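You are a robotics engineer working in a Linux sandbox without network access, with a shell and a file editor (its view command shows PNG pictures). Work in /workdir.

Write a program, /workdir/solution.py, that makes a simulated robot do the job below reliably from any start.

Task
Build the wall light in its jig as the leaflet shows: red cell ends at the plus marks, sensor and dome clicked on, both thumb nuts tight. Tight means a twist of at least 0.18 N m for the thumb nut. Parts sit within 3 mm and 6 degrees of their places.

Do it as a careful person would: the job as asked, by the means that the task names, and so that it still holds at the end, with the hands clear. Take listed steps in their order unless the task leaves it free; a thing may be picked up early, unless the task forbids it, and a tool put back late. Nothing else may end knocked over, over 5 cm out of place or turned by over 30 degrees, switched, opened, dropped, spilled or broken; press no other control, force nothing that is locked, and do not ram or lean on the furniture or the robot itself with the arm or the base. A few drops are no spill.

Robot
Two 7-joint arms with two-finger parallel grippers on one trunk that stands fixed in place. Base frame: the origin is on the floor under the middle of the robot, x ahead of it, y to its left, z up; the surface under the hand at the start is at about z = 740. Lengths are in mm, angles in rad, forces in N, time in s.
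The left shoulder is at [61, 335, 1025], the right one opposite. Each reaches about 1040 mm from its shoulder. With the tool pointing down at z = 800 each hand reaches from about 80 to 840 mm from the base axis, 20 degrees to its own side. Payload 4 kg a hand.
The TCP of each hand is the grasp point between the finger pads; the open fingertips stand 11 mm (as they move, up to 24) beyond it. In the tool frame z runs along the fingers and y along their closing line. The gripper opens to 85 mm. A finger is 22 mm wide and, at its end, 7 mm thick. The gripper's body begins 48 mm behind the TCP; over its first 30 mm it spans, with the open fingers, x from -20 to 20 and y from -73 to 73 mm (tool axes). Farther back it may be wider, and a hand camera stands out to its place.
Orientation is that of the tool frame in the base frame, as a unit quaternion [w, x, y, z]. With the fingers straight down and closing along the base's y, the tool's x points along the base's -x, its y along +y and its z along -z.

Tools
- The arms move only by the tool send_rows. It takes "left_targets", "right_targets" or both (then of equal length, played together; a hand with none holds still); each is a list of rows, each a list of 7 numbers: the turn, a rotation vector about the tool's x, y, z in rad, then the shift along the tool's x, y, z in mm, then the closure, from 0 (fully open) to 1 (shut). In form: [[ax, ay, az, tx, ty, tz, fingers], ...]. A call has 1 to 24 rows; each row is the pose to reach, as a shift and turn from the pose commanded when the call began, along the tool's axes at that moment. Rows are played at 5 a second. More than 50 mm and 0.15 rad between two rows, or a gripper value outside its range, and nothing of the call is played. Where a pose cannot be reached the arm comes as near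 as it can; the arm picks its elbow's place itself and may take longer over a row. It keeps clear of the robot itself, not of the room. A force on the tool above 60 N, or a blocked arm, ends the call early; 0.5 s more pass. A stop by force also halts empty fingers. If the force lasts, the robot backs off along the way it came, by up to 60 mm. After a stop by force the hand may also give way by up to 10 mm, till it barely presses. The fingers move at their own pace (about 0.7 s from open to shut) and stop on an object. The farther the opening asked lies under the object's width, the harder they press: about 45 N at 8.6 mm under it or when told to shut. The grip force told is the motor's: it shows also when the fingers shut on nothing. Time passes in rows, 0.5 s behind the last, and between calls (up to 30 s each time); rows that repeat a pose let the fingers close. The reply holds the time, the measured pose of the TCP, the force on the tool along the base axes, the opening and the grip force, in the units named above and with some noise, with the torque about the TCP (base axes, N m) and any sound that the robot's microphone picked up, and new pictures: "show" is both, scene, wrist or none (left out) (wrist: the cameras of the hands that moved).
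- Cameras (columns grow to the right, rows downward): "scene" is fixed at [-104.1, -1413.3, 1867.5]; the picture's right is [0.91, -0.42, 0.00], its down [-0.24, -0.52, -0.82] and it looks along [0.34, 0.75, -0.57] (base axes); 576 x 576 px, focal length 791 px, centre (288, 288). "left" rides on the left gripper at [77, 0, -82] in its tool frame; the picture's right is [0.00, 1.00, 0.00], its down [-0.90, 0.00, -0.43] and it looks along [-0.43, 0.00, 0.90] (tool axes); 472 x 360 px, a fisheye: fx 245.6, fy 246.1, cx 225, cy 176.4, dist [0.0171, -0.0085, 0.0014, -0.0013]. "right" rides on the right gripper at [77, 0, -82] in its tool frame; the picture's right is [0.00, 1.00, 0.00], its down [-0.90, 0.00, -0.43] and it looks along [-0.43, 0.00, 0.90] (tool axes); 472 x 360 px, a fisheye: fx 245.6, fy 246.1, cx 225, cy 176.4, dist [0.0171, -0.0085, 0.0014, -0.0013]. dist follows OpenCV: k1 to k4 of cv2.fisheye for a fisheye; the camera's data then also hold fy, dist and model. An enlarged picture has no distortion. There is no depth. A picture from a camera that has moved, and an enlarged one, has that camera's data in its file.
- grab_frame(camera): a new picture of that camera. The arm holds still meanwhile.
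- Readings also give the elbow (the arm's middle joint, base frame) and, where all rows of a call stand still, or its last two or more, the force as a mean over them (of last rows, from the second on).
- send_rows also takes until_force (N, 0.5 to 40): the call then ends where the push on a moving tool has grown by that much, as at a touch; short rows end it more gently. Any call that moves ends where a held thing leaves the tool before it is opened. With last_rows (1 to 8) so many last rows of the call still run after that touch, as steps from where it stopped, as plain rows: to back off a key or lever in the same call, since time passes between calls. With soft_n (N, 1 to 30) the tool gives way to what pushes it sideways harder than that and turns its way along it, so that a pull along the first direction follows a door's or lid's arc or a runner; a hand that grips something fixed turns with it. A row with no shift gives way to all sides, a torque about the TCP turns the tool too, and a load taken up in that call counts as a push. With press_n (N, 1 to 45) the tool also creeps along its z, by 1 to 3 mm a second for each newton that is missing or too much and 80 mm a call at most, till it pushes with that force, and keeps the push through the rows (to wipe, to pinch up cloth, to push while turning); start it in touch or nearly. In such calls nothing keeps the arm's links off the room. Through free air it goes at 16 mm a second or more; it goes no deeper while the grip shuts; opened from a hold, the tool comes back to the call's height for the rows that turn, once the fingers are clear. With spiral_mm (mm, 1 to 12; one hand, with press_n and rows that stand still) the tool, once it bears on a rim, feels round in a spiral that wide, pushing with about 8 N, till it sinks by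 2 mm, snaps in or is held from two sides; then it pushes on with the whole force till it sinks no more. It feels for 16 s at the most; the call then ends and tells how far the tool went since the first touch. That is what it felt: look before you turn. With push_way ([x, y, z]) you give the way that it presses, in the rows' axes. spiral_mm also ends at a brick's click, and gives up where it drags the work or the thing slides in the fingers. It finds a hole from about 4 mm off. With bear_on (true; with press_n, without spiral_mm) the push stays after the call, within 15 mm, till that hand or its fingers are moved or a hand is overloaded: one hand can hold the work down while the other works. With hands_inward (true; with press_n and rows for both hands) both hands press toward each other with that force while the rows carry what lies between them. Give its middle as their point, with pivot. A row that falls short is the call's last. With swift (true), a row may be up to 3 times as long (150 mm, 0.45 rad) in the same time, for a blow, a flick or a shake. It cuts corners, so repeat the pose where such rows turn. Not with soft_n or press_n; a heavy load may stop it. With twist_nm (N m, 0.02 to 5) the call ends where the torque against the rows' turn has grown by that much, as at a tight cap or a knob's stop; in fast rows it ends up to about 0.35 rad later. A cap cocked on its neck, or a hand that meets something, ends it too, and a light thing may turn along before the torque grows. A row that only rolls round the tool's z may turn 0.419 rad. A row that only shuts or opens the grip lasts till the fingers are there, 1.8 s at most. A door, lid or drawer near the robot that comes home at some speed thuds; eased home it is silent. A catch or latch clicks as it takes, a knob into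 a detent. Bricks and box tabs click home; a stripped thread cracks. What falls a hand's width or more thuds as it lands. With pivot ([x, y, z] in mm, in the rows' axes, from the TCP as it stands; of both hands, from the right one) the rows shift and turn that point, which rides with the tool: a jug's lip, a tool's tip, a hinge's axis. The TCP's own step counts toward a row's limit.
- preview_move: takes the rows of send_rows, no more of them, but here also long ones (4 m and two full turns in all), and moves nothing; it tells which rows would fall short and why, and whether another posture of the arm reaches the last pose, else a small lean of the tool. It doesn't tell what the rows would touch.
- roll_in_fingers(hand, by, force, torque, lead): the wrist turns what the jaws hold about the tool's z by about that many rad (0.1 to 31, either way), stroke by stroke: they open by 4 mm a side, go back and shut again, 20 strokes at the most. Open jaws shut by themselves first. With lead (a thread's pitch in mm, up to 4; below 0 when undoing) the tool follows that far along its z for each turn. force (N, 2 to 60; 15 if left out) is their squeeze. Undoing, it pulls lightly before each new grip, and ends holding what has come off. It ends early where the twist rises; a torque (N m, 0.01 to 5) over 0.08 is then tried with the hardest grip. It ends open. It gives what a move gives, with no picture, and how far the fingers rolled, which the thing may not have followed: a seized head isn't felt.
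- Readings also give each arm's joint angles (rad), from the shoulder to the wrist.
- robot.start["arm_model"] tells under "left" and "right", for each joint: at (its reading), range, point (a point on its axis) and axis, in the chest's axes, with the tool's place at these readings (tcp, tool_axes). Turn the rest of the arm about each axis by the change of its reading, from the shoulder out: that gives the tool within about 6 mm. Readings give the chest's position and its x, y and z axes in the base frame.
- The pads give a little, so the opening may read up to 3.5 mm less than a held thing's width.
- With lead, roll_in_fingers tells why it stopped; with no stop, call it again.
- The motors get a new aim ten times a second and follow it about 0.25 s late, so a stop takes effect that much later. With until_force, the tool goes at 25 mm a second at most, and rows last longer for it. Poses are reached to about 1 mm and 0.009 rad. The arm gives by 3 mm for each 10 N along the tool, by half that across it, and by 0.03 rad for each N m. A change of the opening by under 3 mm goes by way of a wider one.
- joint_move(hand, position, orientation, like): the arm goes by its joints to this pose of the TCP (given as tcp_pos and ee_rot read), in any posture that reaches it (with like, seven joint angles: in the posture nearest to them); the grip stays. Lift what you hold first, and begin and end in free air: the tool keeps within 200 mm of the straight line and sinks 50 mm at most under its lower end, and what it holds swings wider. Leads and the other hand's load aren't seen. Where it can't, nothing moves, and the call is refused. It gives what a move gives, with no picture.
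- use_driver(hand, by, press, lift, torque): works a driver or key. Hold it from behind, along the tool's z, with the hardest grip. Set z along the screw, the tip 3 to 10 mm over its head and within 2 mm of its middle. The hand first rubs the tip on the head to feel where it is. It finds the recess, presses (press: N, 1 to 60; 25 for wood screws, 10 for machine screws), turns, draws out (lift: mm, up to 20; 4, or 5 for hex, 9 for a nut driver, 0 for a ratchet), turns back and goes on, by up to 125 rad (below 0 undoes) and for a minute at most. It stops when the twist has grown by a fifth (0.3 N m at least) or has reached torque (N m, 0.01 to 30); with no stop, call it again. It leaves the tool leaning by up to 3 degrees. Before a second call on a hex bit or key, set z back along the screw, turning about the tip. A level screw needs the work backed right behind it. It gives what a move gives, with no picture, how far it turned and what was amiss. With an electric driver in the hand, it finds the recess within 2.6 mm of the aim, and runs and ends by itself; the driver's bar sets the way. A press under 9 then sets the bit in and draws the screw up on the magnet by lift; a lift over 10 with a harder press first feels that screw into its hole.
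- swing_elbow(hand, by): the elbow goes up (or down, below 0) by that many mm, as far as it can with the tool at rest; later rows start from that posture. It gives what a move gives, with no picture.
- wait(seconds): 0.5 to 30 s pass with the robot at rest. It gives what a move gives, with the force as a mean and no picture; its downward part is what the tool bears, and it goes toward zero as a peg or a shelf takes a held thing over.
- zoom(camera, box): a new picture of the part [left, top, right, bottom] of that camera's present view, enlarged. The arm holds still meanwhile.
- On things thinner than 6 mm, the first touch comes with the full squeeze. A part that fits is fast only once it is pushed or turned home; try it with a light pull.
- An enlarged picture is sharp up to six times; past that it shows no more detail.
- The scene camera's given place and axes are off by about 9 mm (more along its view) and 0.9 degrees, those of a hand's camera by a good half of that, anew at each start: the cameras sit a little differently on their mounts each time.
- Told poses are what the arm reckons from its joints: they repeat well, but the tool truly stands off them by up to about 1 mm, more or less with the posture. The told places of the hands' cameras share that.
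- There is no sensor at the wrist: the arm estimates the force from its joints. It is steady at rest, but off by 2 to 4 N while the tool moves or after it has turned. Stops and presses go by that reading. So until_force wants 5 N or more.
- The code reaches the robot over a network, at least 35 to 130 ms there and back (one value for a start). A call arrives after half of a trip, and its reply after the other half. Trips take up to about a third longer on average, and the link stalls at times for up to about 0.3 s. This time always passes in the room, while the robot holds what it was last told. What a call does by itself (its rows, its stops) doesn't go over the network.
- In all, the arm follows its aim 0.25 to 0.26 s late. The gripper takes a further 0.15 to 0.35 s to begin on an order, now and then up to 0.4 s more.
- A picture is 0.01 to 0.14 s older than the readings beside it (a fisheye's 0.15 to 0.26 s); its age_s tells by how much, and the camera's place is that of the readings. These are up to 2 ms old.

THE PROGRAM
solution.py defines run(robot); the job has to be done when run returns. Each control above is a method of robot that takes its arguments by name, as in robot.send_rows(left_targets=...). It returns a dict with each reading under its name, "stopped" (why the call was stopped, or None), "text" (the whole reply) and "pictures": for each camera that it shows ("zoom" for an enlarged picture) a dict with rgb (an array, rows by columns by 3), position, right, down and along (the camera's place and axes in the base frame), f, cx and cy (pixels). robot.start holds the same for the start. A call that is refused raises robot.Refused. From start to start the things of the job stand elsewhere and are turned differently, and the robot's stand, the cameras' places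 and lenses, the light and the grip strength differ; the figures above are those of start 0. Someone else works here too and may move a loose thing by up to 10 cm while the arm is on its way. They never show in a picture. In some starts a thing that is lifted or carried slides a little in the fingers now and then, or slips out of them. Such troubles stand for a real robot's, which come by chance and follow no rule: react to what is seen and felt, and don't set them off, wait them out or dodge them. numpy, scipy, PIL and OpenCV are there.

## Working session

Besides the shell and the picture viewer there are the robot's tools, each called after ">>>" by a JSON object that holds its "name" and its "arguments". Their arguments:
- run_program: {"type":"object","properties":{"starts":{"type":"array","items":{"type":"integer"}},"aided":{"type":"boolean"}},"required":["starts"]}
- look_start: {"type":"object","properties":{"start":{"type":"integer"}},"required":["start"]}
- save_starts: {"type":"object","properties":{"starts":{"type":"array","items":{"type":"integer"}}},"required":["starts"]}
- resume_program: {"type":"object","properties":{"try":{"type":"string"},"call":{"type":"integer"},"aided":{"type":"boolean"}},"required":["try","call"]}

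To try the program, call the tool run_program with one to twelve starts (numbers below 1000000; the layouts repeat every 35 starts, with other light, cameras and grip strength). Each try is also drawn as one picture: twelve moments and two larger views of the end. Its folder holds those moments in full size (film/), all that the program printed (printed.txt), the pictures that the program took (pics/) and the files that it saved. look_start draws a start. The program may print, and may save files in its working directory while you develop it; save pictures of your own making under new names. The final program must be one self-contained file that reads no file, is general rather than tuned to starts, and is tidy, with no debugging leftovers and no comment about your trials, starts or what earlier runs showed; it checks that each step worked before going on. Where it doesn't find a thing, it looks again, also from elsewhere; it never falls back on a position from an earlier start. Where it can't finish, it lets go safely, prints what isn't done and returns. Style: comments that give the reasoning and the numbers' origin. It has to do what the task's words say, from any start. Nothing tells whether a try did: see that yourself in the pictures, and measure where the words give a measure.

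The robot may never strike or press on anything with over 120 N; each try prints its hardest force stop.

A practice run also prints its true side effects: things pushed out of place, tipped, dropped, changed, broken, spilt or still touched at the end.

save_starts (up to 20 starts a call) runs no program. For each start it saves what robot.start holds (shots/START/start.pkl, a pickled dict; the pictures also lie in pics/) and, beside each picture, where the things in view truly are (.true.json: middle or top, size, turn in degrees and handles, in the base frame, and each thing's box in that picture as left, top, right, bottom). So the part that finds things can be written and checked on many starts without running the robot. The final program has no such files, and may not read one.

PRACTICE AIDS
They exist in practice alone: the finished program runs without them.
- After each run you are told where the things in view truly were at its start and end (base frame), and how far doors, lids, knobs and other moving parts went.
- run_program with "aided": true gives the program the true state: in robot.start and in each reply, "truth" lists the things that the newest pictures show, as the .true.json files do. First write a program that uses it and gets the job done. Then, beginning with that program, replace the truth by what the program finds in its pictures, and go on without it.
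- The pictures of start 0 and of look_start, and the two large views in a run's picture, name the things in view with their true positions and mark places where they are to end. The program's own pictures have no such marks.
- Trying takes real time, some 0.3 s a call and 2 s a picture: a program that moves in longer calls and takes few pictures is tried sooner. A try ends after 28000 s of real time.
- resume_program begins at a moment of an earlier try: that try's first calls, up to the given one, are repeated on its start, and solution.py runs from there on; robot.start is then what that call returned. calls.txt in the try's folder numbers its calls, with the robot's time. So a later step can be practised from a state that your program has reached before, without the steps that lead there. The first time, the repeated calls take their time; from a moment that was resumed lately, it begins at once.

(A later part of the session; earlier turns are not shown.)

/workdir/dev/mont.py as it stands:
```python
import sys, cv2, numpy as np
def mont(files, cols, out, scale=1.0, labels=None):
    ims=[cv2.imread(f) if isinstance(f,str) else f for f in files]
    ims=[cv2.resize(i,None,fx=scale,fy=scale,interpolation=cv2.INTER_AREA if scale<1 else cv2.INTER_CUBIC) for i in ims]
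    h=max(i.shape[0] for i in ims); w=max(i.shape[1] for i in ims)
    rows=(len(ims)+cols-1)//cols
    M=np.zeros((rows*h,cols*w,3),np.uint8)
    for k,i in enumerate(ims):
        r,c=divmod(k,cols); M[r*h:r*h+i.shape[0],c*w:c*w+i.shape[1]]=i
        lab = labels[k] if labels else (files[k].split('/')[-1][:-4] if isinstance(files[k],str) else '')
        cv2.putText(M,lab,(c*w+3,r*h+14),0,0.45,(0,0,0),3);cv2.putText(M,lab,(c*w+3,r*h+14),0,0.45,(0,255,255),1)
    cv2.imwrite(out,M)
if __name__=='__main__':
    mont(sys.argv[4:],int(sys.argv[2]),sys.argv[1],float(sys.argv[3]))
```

```bash
cd /workdir; cat src/07_*; cat dev/hook.py dev/build.py dev/t.py dev/sv.py dev/o.sh
```

```text
# ----------------------------------------------------------------------------------------- the job

class Step(typing.NamedTuple):
    kind: Kind
    carrier: Kind
    seat: np.ndarray  # in the carrier's frame


STEPS = [Step(CASE, JIG, flat()),
         Step(BOARD, CASE, flat(104.75, 0, 2.9)), *[Step(CELL, CASE, flat(x, 0, 2.9)) for x in BAYS],
         Step(STRIP, CASE, flat(z=24)),
         Step(SENSOR, STRIP, flat(z=1.5)),
         *[Step(CUP, STRIP, flat(x, 0, 1.5)) for x in sorted(LEDS)],
         *[Step(LENS, STRIP, flat(x, 0, 9.5)) for x in (-65, 65)],
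         Step(HOOD, CASE, flat(z=10)),
         Step(DOME, HOOD, flat(z=36.85)), *[Step(NUT, HOOD, flat(x, 0, 36.85)) for x in STUDS]]


class Job:
    def __init__(self, robot):
        self.robot = robot
        self.arms = [Arm(robot, 'left'), Arm(robot, 'right')]
        self.table = 740.0
        self.bench = Chart((180, -660), (1060, 720), 2)  # all that the hands can reach
        self.fixed, self.loose, self.mistaken = [], [], []

    # ---- looking round

    def look_with_both(self, x, y, z, yaw, opening):
        routes = {}
        for arm in self.arms:
            arm.asked = opening
            routes[arm] = arm.line(arm.aim, hand_pose((x, arm.sign * y, z), -arm.sign * yaw), 60, 0.3)
        count = max(map(len, routes.values())) + 2
        reply = self.robot.send_rows(swift=True, show='wrist', **{
            f'{arm.side}_targets': arm.rows(poses + poses[-1:] * (count - len(poses))) for arm, poses in routes.items()})
        for arm, poses in routes.items():
            arm.follow(reply, poses[-1])
        return [arm.view(reply['pictures'][arm.side]) for arm in self.arms]

    def survey(self):
        rounds = [[arm.first_view for arm in self.arms], self.look_with_both(400, 300, 990, 2.9, 0)]
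        pads = [arm.zoom(apply(arm.pose @ PAD_SIDE, PADS.edges[:, 0]), 14) for arm in self.arms]
        rounds += [self.look_with_both(670, 410, 960, 1.7, 85), self.look_with_both(670, 170, 960, 1.9, 85)]
        views = dict(zip(self.arms, zip(*rounds)))

        def remount(arm, mount):
            arm.mount = mount
            for view in views[arm]:
                view.pose = view.hand @ mount
        for arm, close_up in zip(self.arms, pads):
            remount(arm, mount_from_pads(close_up))
        jig = find_things(sum(rounds, []), {JIG: 1}, self.bench, self.table)[0]
        jigs = []
        for arm, close_up in zip(self.arms, pads):
            mount, at = calibrate(close_up, views[arm], jig.pose, arm.mount)
            remount(arm, mount)
            arm.table = at[2, 3] - RESTS_AT[JIG]
        self.table = np.mean([arm.table for arm in self.arms])
        found = find_things(sum(rounds, []), KIT, self.bench, self.table)
        for kind, count in KIT.items():
            (self.loose if kind in GRIPS else self.fixed).extend([thing for thing in found if thing.kind is kind][:count])
        jig = self.carrier(JIG)
        jig.pose = min(alike(JIG, jig.pose), key=lambda at: at[1, 0])  # the leaflet has the board's bay on the right
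        self.map_room(sum(rounds, []))

    def look_again(self, spot):
        """Look at the bench round a spot from above and bring the list of loose things up to date."""
        options = [(arm, hand_pose((*spot[:2], self.table), yaw, lean * np.cross(unit(spot - arm.shoulder), UP)) @ flat(25, 0, -200))
                   for arm in self.arms for yaw in np.arange(12) * np.pi / 6 for lean in (0, 0.25, 0.5)]
        arm, hand = min(options, key=lambda option: option[0].strain(option[1]) + turning(option[0], option[0].aim, option[1])
                        + norm(option[1][:3, 3] - option[0].aim[:3, 3]) / 300 + 6 * norm(option[1][:2, 2])
                        + 20 * ramp(self.bench.read(self.room_map, option[1][:3, 3]), 110, 40))
        self.clear_of(arm)
        arm.asked = 85
        arm.travel(hand, self.table + 120)
        view = arm.frame()
        chart = Chart(spot - 200, spot + 200, 2)
        left = {kind: KIT[kind] - sum(thing.kind is kind for thing in self.fixed) for kind in GRIPS}
        built = [(thing.kind.shape, thing.pose) for thing in self.fixed if thing.kind is not RACK]
        found = [thing for thing in find_things([view], {kind: min(n, 3) for kind, n in left.items() if n}, chart, arm.table)
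                 if view.shows(thing.points, built).mean() > 0.6
                 and not any(wrong.kind is thing.kind and norm(wrong.middle - thing.middle) < 10 for wrong in self.mistaken)]
        for thing in self.loose:
            same = [new for new in found if new.kind is thing.kind and norm(new.middle - thing.middle) < 8]
            if same:
                found.remove(same[0])
            elif view.shows(thing.points).all() and abs(thing.points - spot).max() < 180:
                thing.score -= 0.6
        things = []
        for thing in sorted(self.loose + found, key=lambda thing: -thing.score):
            if sum(other.kind is thing.kind for other in things) < left[thing.kind] and not any(other.covers(thing.middle) for other in things):
                things.append(thing)
        self.loose = things

    def map_room(self, views):
        """What is neither mat nor a known thing, and runs off the chart, is the leaflet's stand or a wall."""
        other = (colours(top_view(views, self.bench, self.table))['mat'] < 0.5).astype(np.uint8)
        for thing in self.fixed + self.loose:
            self.bench.fill(other, apply(thing.pose, thing.kind.corners + 8 * np.sign(thing.kind.corners)), 0)
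        _, patches = cv2.connectedComponents(cv2.morphologyEx(other, cv2.MORPH_OPEN, np.ones((25, 25))))
        tall = np.isin(patches, patches[-1]) & (patches > 0) & (self.bench.points(0)[..., 0] > 350)
        self.room_map = cv2.distanceTransform((~tall).astype(np.uint8), cv2.DIST_L2, 3) * 2
        self.room_map -= cv2.distanceTransform(tall.astype(np.uint8), cv2.DIST_L2, 3) * 2

    def relief(self, spot, but=None):
        things = [thing for thing in self.fixed + self.loose if thing is not but]
        return Relief(things, spot, self.table, functools.partial(self.bench.read, self.room_map))

    def carrier(self, kind):
        return next(thing for thing in self.fixed if thing.kind is kind)

    def covers(self, thing):
        """What may hide a thing from a camera."""
        return [(other.kind.shape, other.pose) for other in self.fixed + self.loose if other is not thing
                and other.pose[2, 3] + other.kind.height > thing.pose[2, 3] + 2
                and norm(other.middle - thing.middle) < other.kind.radius + thing.kind.radius + 30]

    def measure(self, view, thing, spread, spans):
        at, support = fit([view], thing.kind.shape, thing.pose, spread, spans, self.covers(thing))
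        return at, support / thing.kind.crisp

    # ---- moving about

    def clear_of(self, arm):
        """Take the other arm out of this one's way."""
        other = self.arms[arm is self.arms[0]]
        rest = hand_pose((300, 410 * other.sign, 980), -1.2 * other.sign)
        if norm(other.pose[:3, 3] - rest[:3, 3]) > 30:
            other.travel(rest, self.table + 120)

    def carry(self, arm, thing, held, goal):
        """Carry a part no higher than it takes to clear what lies on the way."""
        start, end = (apply(hand @ held, (0, 0, 0)) for hand in (arm.pose, goal))
        way = np.linspace(start, end, 40)[:, :2]
        top = self.table + 15
        for other in self.fixed + self.loose:
            if other is not thing:
                points = other.points
                near = norm(points[:, None, :2] - way, axis=2).min(1) < thing.kind.radius + 30
                top = points[near, 2].max(initial=top)
        hang = max(hand[2, 3] - apply(hand @ held, thing.kind.corners)[:, 2].min() for hand in (arm.pose, goal))
        arm.travel(goal, top + 12 + max(hang, tip_reach(arm.width) + 3))

    # ---- one part

    def free_spot(self, thing):
        """Poses on an empty bit of the mat in front of the jig, which both arms reach with ease."""
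        spots = Chart((330, -160), np.array((self.carrier(JIG).pose[0, 3] - 80, 160)), 10).points(self.table).reshape(-1, 3)
        points = np.concatenate([other.points[::3] for other in self.fixed + self.loose if other is not thing])
        room = norm(spots[:, None, :2] - points[:, :2], axis=2).min(1)
        spot = spots[np.argmax(np.minimum(room, thing.kind.radius + 50) - norm(spots - thing.middle, axis=1) / 50)]
        return [flat(*spot, yaw) for yaw in np.arange(12) * np.pi / 6]

    def choose(self, step):
        """The thing to take next, how, and where to put it down first if it can't go straight to its seat."""
        seats = alike(step.kind, self.carrier(step.carrier).pose @ step.seat)
        options = []
        for stop_over in (False, True):
            for thing in self.loose:
                if thing.kind is step.kind:
                    goals = self.free_spot(thing) if stop_over else seats
                    plan = plan_grip(self.arms, thing, self.relief(thing.middle, thing), goals,
                                     self.relief(goals[0][:3, 3], thing), step.kind is NUT and not stop_over)
                    if plan:
                        doubt = 10 * ramp(thing.score, 1.6, 1.2)
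                        options.append((plan.cost + doubt + 6 * stop_over, thing, plan, goals if stop_over else None))
            if step.kind.radius > 100 or any(option[0] < 8 for option in options):
                break
        return min(options, key=lambda option: option[0], default=[None] * 4)[1:]

    def inspect(self, thing, plan):
        """Look at a thing from above its grip. True if it lies as planned."""
        arm, kind = plan.arm, thing.kind
        self.clear_of(arm)
        arm.asked = plan.opening
        arm.travel(raised(plan.hand, HOVER), self.table + 115)
        planned = thing.pose = plan.hand @ plan.held
        view = arm.zoom(thing.points, 14)
        turn = np.pi / kind.ways if kind in (BOARD, SENSOR) else 6 / kind.radius * bool(kind.ways)
        spread = (9, 9, 4, 0, 0.1, turn) if kind is CELL else (9, 9, 1, 0.003, 0.003, turn)
        at, match = self.measure(view, thing, spread, (10, 10, 0, 0, 0, turn))
        if match < 0.8:
            self.mistaken.append(thing)
            raise Failed(f'the {kind.name} is not where it was seen')
        thing.pose, thing.score = at, 2.5
        return norm(apply(at, kind.corners) - apply(planned, kind.corners), axis=1).max() < 7

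    def pick(self, thing, plan):
        """Grip a thing; gives its pose in the hand."""
        arm, kind, grip = plan.arm, thing.kind, GRIPS[thing.kind]
        hand = thing.pose @ inv(plan.held)
        if norm(turn_of(inv(arm.aim) @ hand)) > 0.1:
            arm.move(raised(hand, HOVER - 15))
        if arm.lower(hand, 9) > 3:
            raise Failed(f'the fingers met something above the {kind.name}')
        arm.set_opening(grip.width - 9)
        if abs(arm.width - grip.width) > 4.5:
            raise Failed(f'the fingers closed to {arm.width:.0f} mm on the {kind.name}')
        held = inv(arm.pose) @ thing.pose
        return flat(y=-apply(held, (0, 0, grip.middle))[1]) @ held

    def put_down(self, arm, thing, held, spots):
        _, hand = plan_setting(arm, thing.kind, held, arm.pose, spots, self.relief(spots[0][:3, 3], thing))
        self.carry(arm, thing, held, raised(hand, 25))
        arm.lower(hand, 6, past=1)
        thing.pose = hand @ held
        self.let_go(arm, thing.kind)

    def aim(self, arm, thing, held, step):
        """Bring the part near its seat and measure both from one spot: the hand's pose that seats it, and
        the part's pose in the hand."""
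        kind, grip, carrier = thing.kind, GRIPS[thing.kind], self.carrier(step.carrier)
        seat = carrier.pose @ step.seat
        _, hand = plan_setting(arm, kind, held, arm.pose, alike(kind, seat), self.relief(seat[:3, 3], thing))
        aside = kind.radius > 40  # a long part would hide its seat
        offset = np.array([-85, -kind.radius / 3 * np.sign(hand[1, 0]), 0]) * aside
        self.carry(arm, thing, held, pose(offset + (grip.entry + 16) * UP) @ hand)
        thing.pose = arm.pose @ held
        spot = apply(seat, [(x, y, 0) for x in np.linspace(-1, 1, 15) * (kind.radius + 10) for y in (-27, 27)])
        views = [arm.zoom(thing.points, 6), arm.zoom(spot, 15)] if aside else [arm.zoom(np.r_[thing.points, spot], 4)]
        turn = 0.03 * bool(kind.ways)
        thing.pose, match = self.measure(views[0], thing, (3, 0.5, 1.5, 0.02 * (kind is not CELL), 0.05, turn),
                                         (6, 1, 3, 0, 3 / kind.radius, 0))
        if match < 0.5:
            raise Failed(f'the {kind.name} does not show in the hand as it should')
        carrier.pose, match = self.measure(views[-1], carrier, (2, 2, 1.5, 0.003, 0.003, 0.01), (3, 3, 1, 0, 0, 0))
        seat = min(alike(kind, carrier.pose @ step.seat), key=lambda at: norm(turn_of(inv(thing.pose) @ at)))
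        held = inv(arm.pose) @ thing.pose
        return seat @ inv(held), held

    def insert(self, arm, kind, hand):
        arm.move(raised(hand, GRIPS[kind].entry + 5))
        gap = arm.lower(hand, 7, past=2)
        down = (-arm.aim[2, :3]).tolist()
        if kind is NUT:
            for _ in range(3):
                reply = self.robot.roll_in_fingers(hand=arm.side, by=31, torque=0.27, lead=1.0)
                arm.follow(reply, arm.aim, 3)
        elif kind in (SENSOR, DOME):
            arm.play([arm.aim] * 4, press_n=25, spiral_mm=2, push_way=down)
        elif gap > 1.8:
            arm.play([arm.aim] * 4, press_n=9, spiral_mm=2.5, push_way=down)
            arm.lower(raised(arm.aim, hand[2, 3] - arm.aim[2, 3]), 7, past=2)
        return arm.pose[2, 3] - hand[2, 3]

    def let_go(self, arm, kind):
        arm.set_opening(GRIPS[kind].width + 5)
        arm.rise(45)

    def place(self, arm, thing, held, step):
        kind = step.kind
        hand, held = self.aim(arm, thing, held, step)
        self.insert(arm, kind, hand)
        self.let_go(arm, kind)
        thing.pose = hand @ held
        view = arm.zoom(thing.points, 14)
        thing.pose, match = self.measure(view, thing, (2, 2, 2, 0.02 * (kind is not CELL), 0.02, 0.05 * bool(kind.ways)), (2, 2, 0, 0, 0, 0))

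    def fit_part(self, step):
        for _ in range(5):
            thing, plan, stop_over = self.choose(step)
            try:
                if not self.inspect(thing, plan):
                    continue
                held = self.pick(thing, plan)
                if stop_over:
                    self.put_down(plan.arm, thing, held, stop_over)
                    continue
                self.place(plan.arm, thing, held, step)
                self.loose.remove(thing)
                self.fixed.append(thing)
                return
            except Failed as trouble:
                print(f'Trying again: {trouble}.')
                self.let_go(plan.arm, step.kind)
                self.loose.remove(thing)
                self.look_again(np.r_[plan.arm.pose[:2, 3], self.table])
        raise Failed('no way')


def run(robot):
    job = Job(robot)
    job.survey()
    for step in STEPS:
        job.fit_part(step)
# ======== development logging (not part of the final program)
import pickle as _pk, time as _time, traceback as _tb, builtins as _bi, os as _os
np.set_printoptions(suppress=True, precision=2, linewidth=220)
_out = open('out.txt', 'w'); _V = []; _F = []; _N = [0, 0.0]; _R = []
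def _say(*a): _bi.print(f'[{_N[0]} {_N[1]:.0f}]', *a, file=_out, flush=True)
def print(*a): _say('PRINT', *a)
def _six(T): return f'{T[:3,3].round(2)} {(turn_of(T)*1000).round().astype(int)}'
class _Robot:
    def __init__(s, r): s._r = r; s.start = r.start; s.Refused = r.Refused
    def __getattr__(s, n):
        f = getattr(s._r, n)
        def g(**k):
            _N[0] += 1; r = f(**k); _R.append((n, k, r)); _N[1] = r.get('time', _N[1]) or _N[1]
            ex = [l for l in r['text'].split('\n') if l and not l.startswith(('time', 'left_', 'right_', 'chest', 'left joints allow', 'right joints allow'))]
            if ex and n not in ('zoom', 'grab_frame') and not k.get('show'): _say('   >', n, {a: b for a, b in k.items() if 'targets' not in a and a != 'push_way'}, ' / '.join(ex)[:400])
            return r
        return g
def _wrap(obj, name, after=None, before=None):
    f = obj[name] if isinstance(obj, dict) else getattr(obj, name, None)
    if f is None: return
    def g(*a, **k):
        b = before(*a, **k) if before else None
        r = f(*a, **k)
        if after: after(r, b, *a, **k)
        return r
    obj.__setitem__(name, g) if isinstance(obj, dict) else setattr(obj, name, g)
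def _view(v, b, arm, pic): v.id = len(_V); _V.append(dict(pic=pic, hand=v.hand, width=v.width, mount=arm.mount, side=arm.side, call=_N[0]))
_wrap(Arm, 'view', _view)
def _state(job): return [(t.kind.name, t.pose, t in job.fixed) for t in job.fixed + job.loose]
def _meas(r, g, job, view, thing, spread, spans=None):
    _F.append(dict(view=view.id, kind=thing.kind.name, guess=g, at=r[0], match=r[1], spread=spread, spans=spans, others=[(t.kind.name, t.pose) for t in job.fixed + job.loose if t is not thing]))
    _say(f'  fit#{len(_F)-1} v{view.id} {thing.kind.name} m={r[1]:.2f} d={_six(inv(g) @ r[0])} z={r[0][2,3]:.1f}')
_wrap(Job, 'measure', _meas, lambda job, view, thing, *a, **k: thing.pose)
_wrap(Job, 'pick', lambda r, b, job, t, p: _say(f'  gripped w={p.arm.width} dheld={_six(inv(p.held) @ r)} F={p.arm.force}'))
_wrap(Job, 'inspect', None, lambda job, t, p: _say(f'PICK {t.kind.name} {t.middle.round()} {p.arm.side} cost={p.cost:.1f} open={p.opening:.0f} lean={np.degrees(lean_and_yaw(inv(p.held))[0]).round()} yaw={np.degrees(lean_and_yaw(p.hand)[1]):.0f}'))
_wrap(Job, 'settle', lambda r, b, job, arm, goal, *a: _say(f'  settled in {_N[0]-b} err={(arm.pose[:3,3]-goal[:3,3]).round(2)} {(turn_of(arm.pose @ inv(goal))*1000).round()} q={arm.joints}'), lambda *a: _N[0])
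_wrap(Job, 'insert', lambda r, b, job, arm, kind, hand, *a: _say(f'  inserted err={(arm.pose[:3,3]-hand[:3,3]).round(2)} F={arm.force} w={arm.width}'))
_wrap(Job, 'survey', lambda r, b, job: (_say('SURVEY', [round(float(a.table), 1) for a in job.arms], ' '.join(f'{t.kind.name.split()[-1]}({t.middle[0]:.0f},{t.middle[1]:.0f}){t.score:.1f}' for t in job.fixed + job.loose))))
_wrap(Arm, 'lower', lambda r, b, arm, goal, *a, **k: _say(f'  lowered err={(arm.pose[:3,3]-goal[:3,3]).round(1)} {(turn_of(arm.pose @ inv(goal))*1000).round().astype(int)} F={arm.force}'))
_wrap(Job, 'look_again', lambda r, b, job, *a: _say('LOOKED', len(_V)-1, ' '.join(f'{t.kind.name.split()[-1]}({t.middle[0]:.0f},{t.middle[1]:.0f}){t.score:.1f}' for t in job.loose if t not in b)), lambda job, *a: list(job.loose))
_S = {}
def _snap(job, step, *a):
    k = [i for i, s in enumerate(STEPS) if s is step][0]
    if k not in _S: _say(f'STEP {k} {step.kind.name}'); _S[k] = dict(call=_N[0], things=_state(job), arms=[(a.mount, a.table, a.asked) for a in job.arms], table=job.table, room=job.room_map.astype(np.float16))
_wrap(Job, 'fit_part', None, _snap)
_wrap(Arm, 'lift_elbow', lambda r, b, arm: _N[0] > b[0] and _say('  elbow', b[1], '->', arm.elbow), lambda arm: (_N[0], arm.elbow))
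RESUME = None
_run = run
def run(robot):
    global STEPS
    t0 = _time.time()
    try:
        if RESUME:
            snap = _pk.load(open(f'/workdir/runs/{RESUME[0]}/log.pkl', 'rb'))['snaps'][RESUME[1]]; kinds = {k.name: k for k in KIT}
            def survey(job):
                job.table, job.room_map = snap['table'], snap['room'].astype(np.float32)
                for a, s in zip(job.arms, snap['arms']): a.mount, a.table, a.asked = s
                for n, p, fx in snap['things']: (job.fixed if fx else job.loose).append(Thing(kinds[n], p, 2))
            Job.survey = survey; STEPS = STEPS[RESUME[1]:RESUME[2]]
        _run(_Robot(robot))
    except Exception:
        _say(_tb.format_exc())
    finally:
        _say('END real', round(_time.time() - t0)); _pk.dump(dict(views=_V, fits=_F, snaps=_S, calls=_R, start=robot.start), open('log.pkl', 'wb'))
"""usage: build.py [dev_file ...]  -> solution.py (core + dev files); always writes dev/core.py"""
import glob,sys
core=''.join(open(f).read() for f in sorted(glob.glob('/workdir/src/0*.py'))).rstrip()+'\n'
open('/workdir/dev/core.py','w').write(core)
if __name__=='__main__':
    open('/workdir/solution.py','w').write(core+''.join('\n\n'+open('/workdir/dev/'+f).read() for f in sys.argv[1:]))
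import build
from core import *
import core, pickle, time, sys, json
from tools import log, truth, mont
np.set_printoptions(suppress=True, precision=3, linewidth=200)
S12=(0,1,3,6,9,10,13,18,23,26,27,32)
def oldview(d,m=None): return View(d,pose(d['tp'],d['tR']),d['w'],NOM if m is None else m)
def draw(v,items,scale=1,crop=None):
    im=cv2.resize(np.ascontiguousarray(v.rgb[:,:,::-1]).astype(np.uint8),None,fx=scale,fy=scale,interpolation=cv2.INTER_CUBIC)
    for k,(sh,at,*cov) in enumerate(items):
        e=v.outline(sh,at,*cov)
        for u in (v.project(apply(at,e[:,0]))+.5)*scale-.5:
            if 0<=u[0]<im.shape[1]-1 and 0<=u[1]<im.shape[0]-1: im[int(round(u[1])),int(round(u[0]))]=[(255,0,255),(0,255,255),(0,0,255)][k%3]
    return im
NOM=pose([77,0,-82],Rotation.from_matrix(np.array([[0,1,0],[-.903,0,-.43],[-.43,0,.903]]).T).as_matrix())
def padfix(d): return mount_from_pads(oldview(d))
KINDS={k.name:k for k in KIT}
def vw(L,i,mount=None):
    d=L['views'][i]; return View(d['pic'],d['hand'],d['width'],d['mount'] if mount is None else mount)
def covers_of(f):
    j=Job.__new__(Job); j.fixed=[Thing(KINDS[n],p) for n,p in f['others']]; j.loose=[]; return j.covers(Thing(KINDS[f['kind']],f['guess']))
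def showviews(run,ids,cols=4,scale=1,out='/workdir/tmp/m.png',marks=True):
    L=log(run); ims=[]
    for i in ids: ims.append(draw(vw(L,i),[(KINDS[f['kind']].shape,f['at'],covers_of(f)) for f in L['fits'] if f['view']==i and marks],scale))
    mont(ims,cols,out,1,[str(i) for i in ids])
class Replay:
    class Refused(Exception): pass
    def __init__(s,run): L=log(run); s.start=L['start']; s.calls=list(L['calls'])
    def __getattr__(s,n):
        def g(**k):
            m,_,r=s.calls.pop(0); assert m==n,(m,n); return r
        return g
from t import *
a=sys.argv; ids=[]
for x in a[4:]:
    ids+=list(range(int(x.split('-')[0]),int(x.split('-')[-1])+1))
showviews(a[1],ids,int(a[2]),abs(float(a[3])),marks=float(a[3])>0)
#!/bin/bash
# o.sh run start... : print logs
r=$1; shift
for s in "$@"; do echo "== $s"; grep -v '^  File\|^    \|^$' /workdir/runs/${r}_start$s/out.txt | sed 's/: the force on the tool changed by as much as was asked; the commanded pose now lies on the row.s line, as far along as the tool got/ TOUCH/'; done
```

```bash
cd /workdir; ls runs/011_start11; cat dev/tools.py
```

```text
calls.txt
film
film.png
log.pkl
out.txt
pics
printed.txt
solution.py
import json, glob, pickle, numpy as np, cv2, sys
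sys.path.insert(0,'/workdir/dev')
from mont import mont
from scipy.spatial.transform import Rotation as Rot
np.set_printoptions(suppress=True, precision=3, linewidth=200)
def loadpic(path):
    d=json.load(open(path[:-4]+'.json')); d['rgb']=cv2.imread(path)[:,:,::-1].copy(); return d
class Cam:
    def __init__(s,d,fix=None):
        if isinstance(d,str): d=loadpic(d)
        s.d=d; s.rgb=d['rgb']; s.p=np.array(d['position'],float)
        s.R=Rot.from_matrix(np.array([d['right'],d['down'],d['along']],float).T).as_matrix()
        if fix is not None:
            s.p=s.p+s.R@fix[:3]; s.R=s.R@Rot.from_rotvec(fix[3:6]).as_matrix()
        s.f=np.array([d['f'],d.get('fy',d['f'])]); s.c=np.array([d['cx'],d['cy']]); s.k=d.get('dist') if d.get('model')=='fisheye' else None
    def proj(s,P):
        q=(np.asarray(P,float)-s.p)@s.R
        if s.k is None: return q[...,:2]/np.maximum(q[...,2:],1e-6)*s.f+s.c
        r=np.hypot(q[...,0],q[...,1])+1e-9; t=np.arctan2(r,q[...,2]); k=s.k
        td=t*(1+k[0]*t**2+k[1]*t**4+k[2]*t**6+k[3]*t**8)
        return q[...,:2]*(td/r)[...,None]*s.f+s.c
    def ray(s,uv):
        m=(np.asarray(uv,float)-s.c)/s.f
        if s.k is None: q=np.concatenate([m,np.ones_like(m[...,:1])],-1)
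        else:
            td=np.linalg.norm(m,axis=-1)+1e-9; t=td.copy(); k=s.k
            for _ in range(8): t=td/(1+k[0]*t**2+k[1]*t**4+k[2]*t**6+k[3]*t**8)
            q=np.concatenate([m*(np.sin(t)/td)[...,None],np.cos(t)[...,None]],-1)
        return q@s.R.T
    def hit(s,uv,z):
        d=s.ray(uv); return s.p+d*((z-s.p[2])/d[...,2:])
    def ortho(s,x0,x1,y0,y1,z,res):
        X,Y=np.meshgrid(np.arange(x0,x1,res),np.arange(y0,y1,res),indexing='ij')
        uv=s.proj(np.stack([X,Y,np.full_like(X,z,dtype=float)],-1)).astype(np.float32)
        return cv2.remap(s.rgb,uv[...,0],uv[...,1],cv2.INTER_LINEAR)
def truth(s):
    T={}
    for c in ('scene','left','right'):
        for t in json.load(open(f'/workdir/shots/{s}/pics/000_{c}.true.json'))['things']:
            T[(t['name'],tuple(t['centre']))]=t
    return list(T.values())
def log(run): return pickle.load(open(f'/workdir/runs/{run}/log.pkl','rb'))
def showlog(run, idx, cols=4, scale=1, out='/workdir/tmp/m.png'):
    L=log(run); idx=list(idx) if idx is not None else range(len(L)); mont([L[i]['rgb'][:,:,::-1].copy() for i in idx],cols,out,scale,[f"{i} {L[i].get('tag','')}" for i in idx])
```

```bash
cd /workdir/dev; ./o.sh 011 14 | sed -n '/STEP 5/,$p' | cut -c1-260
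```

```text
[64 129] STEP 5 lamp strip
[64 129] PICK lamp strip [715. 140. 754.] left cost=0.4 open=58 lean=[-0. -0.  0.] yaw=-90
[66 132]   fit#20 v26 lamp strip m=1.77 d=[-0.1  -0.31  1.41] [ 0 -1 -1] z=751.9
[67 136]   lowered err=[ 0.2 -0.3 -0.3] [ 3  1 -2] F=[-0.2  0.1 -1.4]
[68 138]   gripped w=40.2 dheld=[-0.21  0.   -0.02] [ 1 -3  2] F=[-0.4  0.3 -1.8]
[71 141]   fit#21 v27 lamp strip m=1.91 d=[-0.35  0.04 -0.69] [0 0 1] z=822.2
[71 141]   fit#22 v28 back case m=1.62 d=[-1.21  0.09 -0.53] [ 0  0 -1] z=745.7
[73 145]    > send_rows {'until_force': 7} stopped in row 7 (left hand) TOUCH
[73 145]   lowered err=[ 0.1  0.2 21.6] [ 2 -2  2] F=[-0.2 -1.3 -0.3]
[74 163]    > send_rows {'press_n': 9, 'spiral_mm': 2.5} the left tool went since the first touch: [-1.9, 1.0, -0.6]
[75 164]   lowered err=[-0.3  0.1 -0.2] [  2   0 -15] F=[ 0.2 -3.1 11.4]
[75 164]   inserted err=[-1.81  0.67 -0.24] F=[ 0.2 -3.1 11.4] w=40.2
[78 167]   fit#23 v29 lamp strip m=1.85 d=[-0.37 -1.52  0.44] [ 2  0 -3] z=770.2
[78 167] STEP 6 sensor
[78 167] PICK sensor [705. 324. 748.] left cost=0.5 open=38 lean=[-0. -0.  0.] yaw=-99
[80 171]   fit#24 v30 sensor m=1.51 d=[-0.56 -0.93  1.23] [ 0 -1  8] z=740.2
[81 174]   lowered err=[ 1.6 -0.1  0.4] [-4 -4 -7] F=[0.6 0.9 1.9]
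[82 175]   gripped w=19.9 dheld=[ 0.05 -0.04 -0.68] [-5  3  7] F=[-0.3  0.   2.4]
[84 178]   fit#25 v31 sensor m=1.39 d=[ 0.41 -0.18  0.07] [ 13 -66   4] z=791.5
[84 178]   fit#26 v31 lamp strip m=2.03 d=[ 0.13 -0.37  0.84] [ 0  0 -1] z=771.0
[86 181]    > send_rows {'until_force': 7} heard: snap
[86 181]   lowered err=[-0.3  0.   0.5] [-3  0 -4] F=[ 1.1 -1.6  4.8]
[87 198]    > send_rows {'press_n': 25, 'spiral_mm': 2} the left tool went since the first touch: [-0.4, -0.1, -0.6]
[87 198]   inserted err=[-0.57  0.15 -0.55] F=[2.  1.6 5.8] w=19.9
[88 200]    > send_rows {} heard: pop
[90 201]   fit#27 v32 sensor m=1.47 d=[ 0.42 -0.96  1.26] [ -2 -19   4] z=773.8
[90 201] STEP 7 reflector cup
[90 201] PICK reflector cup [413.  62. 746.] left cost=0.5 open=45 lean=[-0. -0.  0.] yaw=-90
[92 204]   fit#28 v33 reflector cup m=1.43 d=[-1.51 -0.61  0.45] [0 0 0] z=738.7
[93 208]   lowered err=[ 0.1 -0.   0. ] [ 2  4 -3] F=[ 0.4 -0.1 -0.5]
[94 209] PRINT Trying again: the fingers closed to 18 mm on the reflector cup.
[98 214] LOOKED 34 cup(454,105)2.0
[98 214] PICK reflector cup [454. 105. 746.] left cost=0.8 open=45 lean=[-0. -0.  0.] yaw=-150
[100 220]   elbow [ 383.   364.9 1292.2] -> [ 312.2  270.1 1355.7]
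[101 220]   fit#29 v35 reflector cup m=1.47 d=[-0.32  0.21  0.76] [0 0 0] z=738.8
[102 224]   lowered err=[-0.3 -0.4 -0. ] [-4 -1 -4] F=[0.8 0.6 1.5]
[103 225]   gripped w=25.7 dheld=[-0.42 -0.04 -0.07] [-4  1  4] F=[ 0.6 -0.4  1. ]
[105 228]   fit#30 v36 reflector cup m=1.48 d=[-0.12 -0.04  0.06] [-1 -2  0] z=793.4
[105 228]   fit#31 v36 lamp strip m=1.58 d=[ 0.78  0.36 -0.2 ] [0 0 5] z=770.8
[107 231]   lowered err=[ 0.8 -0.5 -0.3] [ 1 -3 -8] F=[-0.7  1.3  2.9]
[107 231]   inserted err=[ 0.8  -0.48 -0.25] F=[-0.7  1.3  2.9] w=25.7
[110 234]   fit#32 v37 reflector cup m=1.50 d=[ 0.06  2.34 -0.63] [-7  0  0] z=771.4
[110 234] STEP 8 reflector cup
[110 234] PICK reflector cup [ 537. -215.  746.] right cost=1.4 open=45 lean=[-0. -0.  0.] yaw=75
[113 240]   fit#33 v38 reflector cup m=1.38 d=[0.23 0.25 1.02] [0 0 0] z=739.5
[114 244]   lowered err=[-0.3  0.1 -0. ] [-3 -3  1] F=[-0.3  0.2  0. ]
[115 246]   gripped w=26.9 dheld=[0.18 0.03 0.02] [ 3 -2 -1] F=[-0.3  0.1  0.1]
[117 249]   fit#34 v39 reflector cup m=1.45 d=[0.14 0.01 0.51] [1 1 0] z=794.6
[117 249]   fit#35 v39 lamp strip m=1.47 d=[-0.44  1.47  0.96] [ 0  0 -6] z=771.8
[119 252]   lowered err=[ 0.1  0.3 -0.5] [ 4  0 -1] F=[-0.7 -0.6  3.3]
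[119 252]   inserted err=[ 0.1   0.28 -0.49] F=[-0.7 -0.6  3.3] w=26.9
[122 254]   fit#36 v40 reflector cup m=1.45 d=[ 0.3   0.24 -0.58] [ 2 -1  0] z=772.5
[122 254] STEP 9 reflector cup
[122 254] PICK reflector cup [ 593. -305.  746.] right cost=1.1 open=45 lean=[-0. -0.  0.] yaw=75
[124 258]   fit#37 v41 reflector cup m=1.38 d=[ 0.08 -0.22  0.86] [0 0 0] z=739.4
[125 262]   lowered err=[-0.  -0.1 -0.3] [ 2  1 -2] F=[ 0.3 -1.1  0. ]
[126 263]   gripped w=26.5 dheld=[ 0.02 -0.01  0.2 ] [-2  1  2] F=[ 0.2 -1.1 -0.3]
[128 267]   fit#38 v42 reflector cup m=1.48 d=[0.09 0.02 0.44] [ 1 -1  0] z=794.5
[128 267]   fit#39 v42 lamp strip m=1.86 d=[-0.71  0.23  0.2 ] [0 0 1] z=772.0
[130 270]   lowered err=[-0.   0.4 -0.8] [ 0 -4  2] F=[-0.4 -0.6  2.1]
[130 270]   inserted err=[-0.05  0.43 -0.78] F=[-0.4 -0.6  2.1] w=26.5
[133 273]   fit#40 v43 reflector cup m=1.41 d=[ 0.29  0.07 -0.66] [2 0 0] z=772.7
[133 273] STEP 10 reflector cup
[133 273] PICK reflector cup [ 707. -385.  747.] right cost=0.6 open=45 lean=[-0. -0.  0.] yaw=75
[135 277]   fit#41 v44 reflector cup m=1.45 d=[-0.31 -0.4   0.83] [0 0 0] z=739.7
[136 280]   lowered err=[-0.3 -0.1 -0. ] [-2  3 -2] F=[-1.  -1.6  0.5]
[137 282]   gripped w=26.5 dheld=[ 0.22  0.   -0.09] [ 1 -3 -1] F=[-0.8 -1.5  0. ]
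[139 286]   fit#42 v45 reflector cup m=1.54 d=[0.25 0.03 0.44] [2 1 0] z=794.6
[139 286]   fit#43 v45 lamp strip m=1.42 d=[-0.93  0.07 -0.31] [0 0 3] z=771.7
[141 289]    > send_rows {'until_force': 7} stopped in row 6 (right hand) TOUCH
[141 289]   lowered err=[ 0.3 -0.2 -0.8] [-4 -3 -1] F=[-0.2  1.   1.5]
[141 289]   inserted err=[ 0.25 -0.21 -0.78] F=[-0.2  1.   1.5] w=26.5
[144 291]   fit#44 v46 reflector cup m=1.43 d=[-0.08 -0.59 -0.44] [2 0 0] z=772.8
[144 291] STEP 11 reflector cup
[144 291] PICK reflector cup [ 444. -322.  746.] right cost=0.6 open=45 lean=[-0. -0.  0.] yaw=75
[146 295]   fit#45 v47 reflector cup m=1.49 d=[0.53 0.54 0.85] [0 0 0] z=739.3
[147 298]   lowered err=[-0.4 -0.2  0.7] [-1 -1  2] F=[0.2 0.4 2. ]
[148 300]   gripped w=26.9 dheld=[ 0.45  0.01 -0.69] [ 2 -1 -2] F=[0.4 0.3 2.1]
[150 303]   fit#46 v48 reflector cup m=1.48 d=[0.13 0.07 0.77] [6 0 0] z=795.0
[150 303]   fit#47 v48 lamp strip m=1.82 d=[-0.99  0.   -0.22] [0 0 0] z=771.5
[152 306]    > send_rows {'until_force': 7} stopped in row 6 (right hand) TOUCH
[152 306]   lowered err=[ 0.6 -0.5 -0.7] [-2 -4 -5] F=[ 0.  -0.4  1. ]
[152 306]   inserted err=[ 0.62 -0.49 -0.72] F=[ 0.  -0.4  1. ] w=26.9
[155 309]   fit#48 v49 reflector cup m=1.48 d=[-0.37 -0.88 -0.57] [ 3 -1  0] z=772.6
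[155 309] STEP 12 reflector cup
[155 309] PICK reflector cup [ 766. -345.  747.] right cost=1.5 open=45 lean=[-0. -6.  0.] yaw=60
[157 312]   fit#49 v50 reflector cup m=1.37 d=[-0.35 -0.42  0.85] [0 0 0] z=739.7
[158 316]   lowered err=[ 0.1 -0.   0.9] [ 0 -4 -3] F=[1.  1.3 1. ]
[159 317]   gripped w=26.9 dheld=[-0.    0.03 -1.22] [3 2 3] F=[0.8 1.2 0.9]
[161 321]   fit#50 v51 reflector cup m=1.47 d=[ 0.11 -0.02  0.16] [-1 -1  0] z=794.0
[161 321]   fit#51 v51 lamp strip m=2.18 d=[0.94 0.67 0.25] [0 0 1] z=771.7
[163 324]   lowered err=[ 0.2 -0.  -1. ] [ 0  2 -8] F=[ 0.  -0.6  3.3]
[163 324]   inserted err=[ 0.21 -0.03 -1.  ] F=[ 0.  -0.6  3.3] w=26.9
[166 326]   fit#52 v52 reflector cup m=1.42 d=[ 0.19 -0.16 -0.82] [ 4 -1  0] z=772.7
[166 326] STEP 13 lens
[166 326] PICK lens [620.  95. 743.] left cost=2.3 open=51 lean=[-0. -0.  0.] yaw=11
[169 333]   fit#53 v53 lens m=1.28 d=[-1.9  -0.07 -0.34] [0 1 2] z=737.3
[170 337]   lowered err=[-0.1 -0.7  0.6] [-2 -3 -4] F=[ 0.5 -2.   0.5]
[171 339]   gripped w=32.8 dheld=[ 0.28  0.02 -0.53] [2 3 4] F=[ 1.8 -2.2  0.5]
[173 344]   elbow [ 181.9   34.2 1298.2] -> [ 231.1  145.2 1361.9]
[175 344]   fit#54 v54 lens m=1.09 d=[-0.43 -0.13 -0.73] [-3  1  0] z=805.0
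[175 344]   fit#55 v55 lamp strip m=1.49 d=[ 1.38 -1.05 -0.84] [0 0 0] z=770.9
[177 348]   lowered err=[-0.2 -0.3 -1.6] [ 2 -1 -2] F=[1.4 0.8 0.1]
[177 348]   inserted err=[-0.23 -0.27 -1.56] F=[1.4 0.8 0.1] w=32.8
[180 350]   fit#56 v56 lens m=1.07 d=[ 0.79  0.2  -0.07] [-1 -5 -1] z=780.1
[180 350] STEP 14 lens
[180 350] PICK lens [ 411. -110.  744.] right cost=1.7 open=51 lean=[-0. -0.  0.] yaw=56
[182 357]   elbow [  39.   565.9 1373. ] -> [  23.9  401.1 1438.1]
[184 360]   fit#57 v57 lens m=1.18 d=[ 0.41  0.53 -0.11] [ 0  0 -1] z=737.9
[185 363]   lowered err=[ 0.6 -0.5 -0.7] [0 0 0] F=[-0.8 -0.2  0.6]
[186 365]   gripped w=32.8 dheld=[-0.07 -0.    0.38] [0 0 0] F=[-1.1  0.   0.2]
[189 367]   fit#58 v58 lens m=1.04 d=[-0.42 -0.12  0.13] [-1  1  0] z=804.3
[189 367]   fit#59 v59 lamp strip m=1.62 d=[-1.15  0.04  0.58] [ 0  0 -3] z=771.5
[191 371]   lowered err=[ 0.4  0.2 -1.7] [-3 -3 -1] F=[-0.3  0.5  2.5]
[191 371]   inserted err=[ 0.38  0.2  -1.66] F=[-0.3  0.5  2.5] w=32.8
[194 374]   fit#60 v60 lens m=1.19 d=[ 0.23 -0.3  -1.76] [0 1 2] z=779.4
[194 374] STEP 15 hood
[194 374] PICK hood [ 624. -133.  759.] right cost=0.9 open=72 lean=[-0. -0.  0.] yaw=87
[196 376]   fit#61 v61 hood m=1.69 d=[0.65 0.56 1.12] [0 0 0] z=739.9
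[197 380]   lowered err=[ 0.2 -0.1 -0.5] [-1  1  1] F=[0.2 0.9 0.3]
[198 381]   gripped w=53.8 dheld=[ 0.13 -0.04  0.23] [-1 -1 -1] F=[0.1 1.  0.6]
[201 384]   fit#62 v62 hood m=1.65 d=[ 0.03  0.11 -0.14] [ 1 -2  0] z=788.1
[201 384]   fit#63 v63 back case m=1.52 d=[-1.07  0.05  0.26] [0 0 0] z=746.0
[203 387]    > send_rows {'until_force': 7} stopped in row 3 (right hand) TOUCH
[203 387]   lowered err=[ 2.7  2.3 32.8] [ 6  0 -1] F=[0.6 0.6 0. ]
[204 405]    > send_rows {'press_n': 9, 'spiral_mm': 2.5} the right tool went since the first touch: [-1.2, -2.2, -0.6]
[205 406]    > send_rows {'until_force': 7} stopped in row 3 (right hand) TOUCH
[205 406]   lowered err=[-0.6 -0.  27.9] [ 0 -2  0] F=[-0.8 -0.3  0.5]
[205 406]   inserted err=[ 1.3   0.23 27.94] F=[-0.8 -0.3  0.5] w=53.8
[208 408]   fit#64 v64 hood m=0.99 d=[-1.07  0.76  6.43] [ -3 -32   1] z=762.4
[208 408] STEP 16 dome
[208 408] PICK dome [ 537. -388.  749.] right cost=0.4 open=44 lean=[-0. -0.  0.] yaw=90
[210 412]   fit#65 v65 dome m=1.31 d=[ 0.41 -0.42  0.83] [0 0 0] z=740.0
[211 416]   lowered err=[ 0.6  0.4 -0.4] [3 0 3] F=[0.2 0.2 0.6]
[212 418]   gripped w=25.7 dheld=[-0.49  0.    0.28] [ 0  3 -3] F=[-0.1 -0.1  0.4]
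[214 423]   lowered err=[ 0.4 -0.1  0.9] [0 0 0] F=[-0.8 -0.1  4.8]
[216 426] PICK dome [ 430. -160.  748.] right cost=0.4 open=44 lean=[-0. -0.  0.] yaw=90
[218 430]   fit#66 v66 dome m=1.31 d=[-0.3   0.17  1.2 ] [0 0 0] z=739.6
[219 433]   lowered err=[ 0.3  0.1 -0.5] [3 0 3] F=[-0.6  0.6  0.6]
[220 434]   gripped w=25.7 dheld=[-0.17 -0.    0.49] [ 0  3 -3] F=[-0.7  0.7  0.7]
[222 439]    > send_rows {'until_force': 6} stopped in row 9 (right hand) TOUCH
[222 439]   lowered err=[ 0.3 -0.5  0.9] [0 0 0] F=[0.1 0.9 1.1]
[224 442] PICK dome [ 430. -160.  748.] right cost=0.4 open=44 lean=[-0. -0.  0.] yaw=90
[226 445]   fit#67 v67 dome m=1.28 d=[-0.58  0.08  1.51] [0 0 0] z=739.9
[227 448]   lowered err=[-0.4  0.1 -0.5] [1 1 3] F=[0.3 1.3 1.7]
[228 450]   gripped w=25.7 dheld=[-0.05 -0.    0.3 ] [ 0  3 -3] F=[0.3 1.3 1.8]
[230 455]   lowered err=[0.3 0.4 1. ] [0 0 0] F=[ 1.1 -0.1  3.4]
[232 458] PICK dome [ 430. -160.  748.] right cost=0.4 open=44 lean=[-0. -0.  0.] yaw=90
[234 461]   fit#68 v68 dome m=1.29 d=[ 0.09 -0.03  1.47] [0 0 0] z=739.8
[235 464]   lowered err=[-0.1 -0.3 -0.3] [3 0 3] F=[ 0.1  0.4 -0.1]
[236 466]   gripped w=25.7 dheld=[0.32 0.   0.26] [ 0  3 -3] F=[ 0.3  0.2 -0.3]
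[238 470]    > send_rows {'until_force': 6} stopped in row 9 (right hand) TOUCH
[238 470]   lowered err=[-0.2 -0.7  0.9] [0 0 0] F=[-0.6 -0.3  0.9]
[240 473] PICK dome [ 430. -160.  748.] right cost=0.4 open=44 lean=[-0. -0.  0.] yaw=90
[242 476]   fit#69 v69 dome m=1.29 d=[-0.69  0.25  1.42] [0 0 0] z=739.8
[243 480]   lowered err=[ 0.3  0.5 -0.5] [3 0 3] F=[-0.9  1.1  0.6]
[244 481]   gripped w=25.7 dheld=[-0.45  0.    0.52] [ 0  3 -3] F=[-0.9  0.9  0.6]
[246 486]   lowered err=[0.2 0.2 1.1] [-3  0  0] F=[-1.1  0.3  4.6]
[248 489] Traceback (most recent call last):
<run_path>.Failed: no way
[248 489] END real 1033
```

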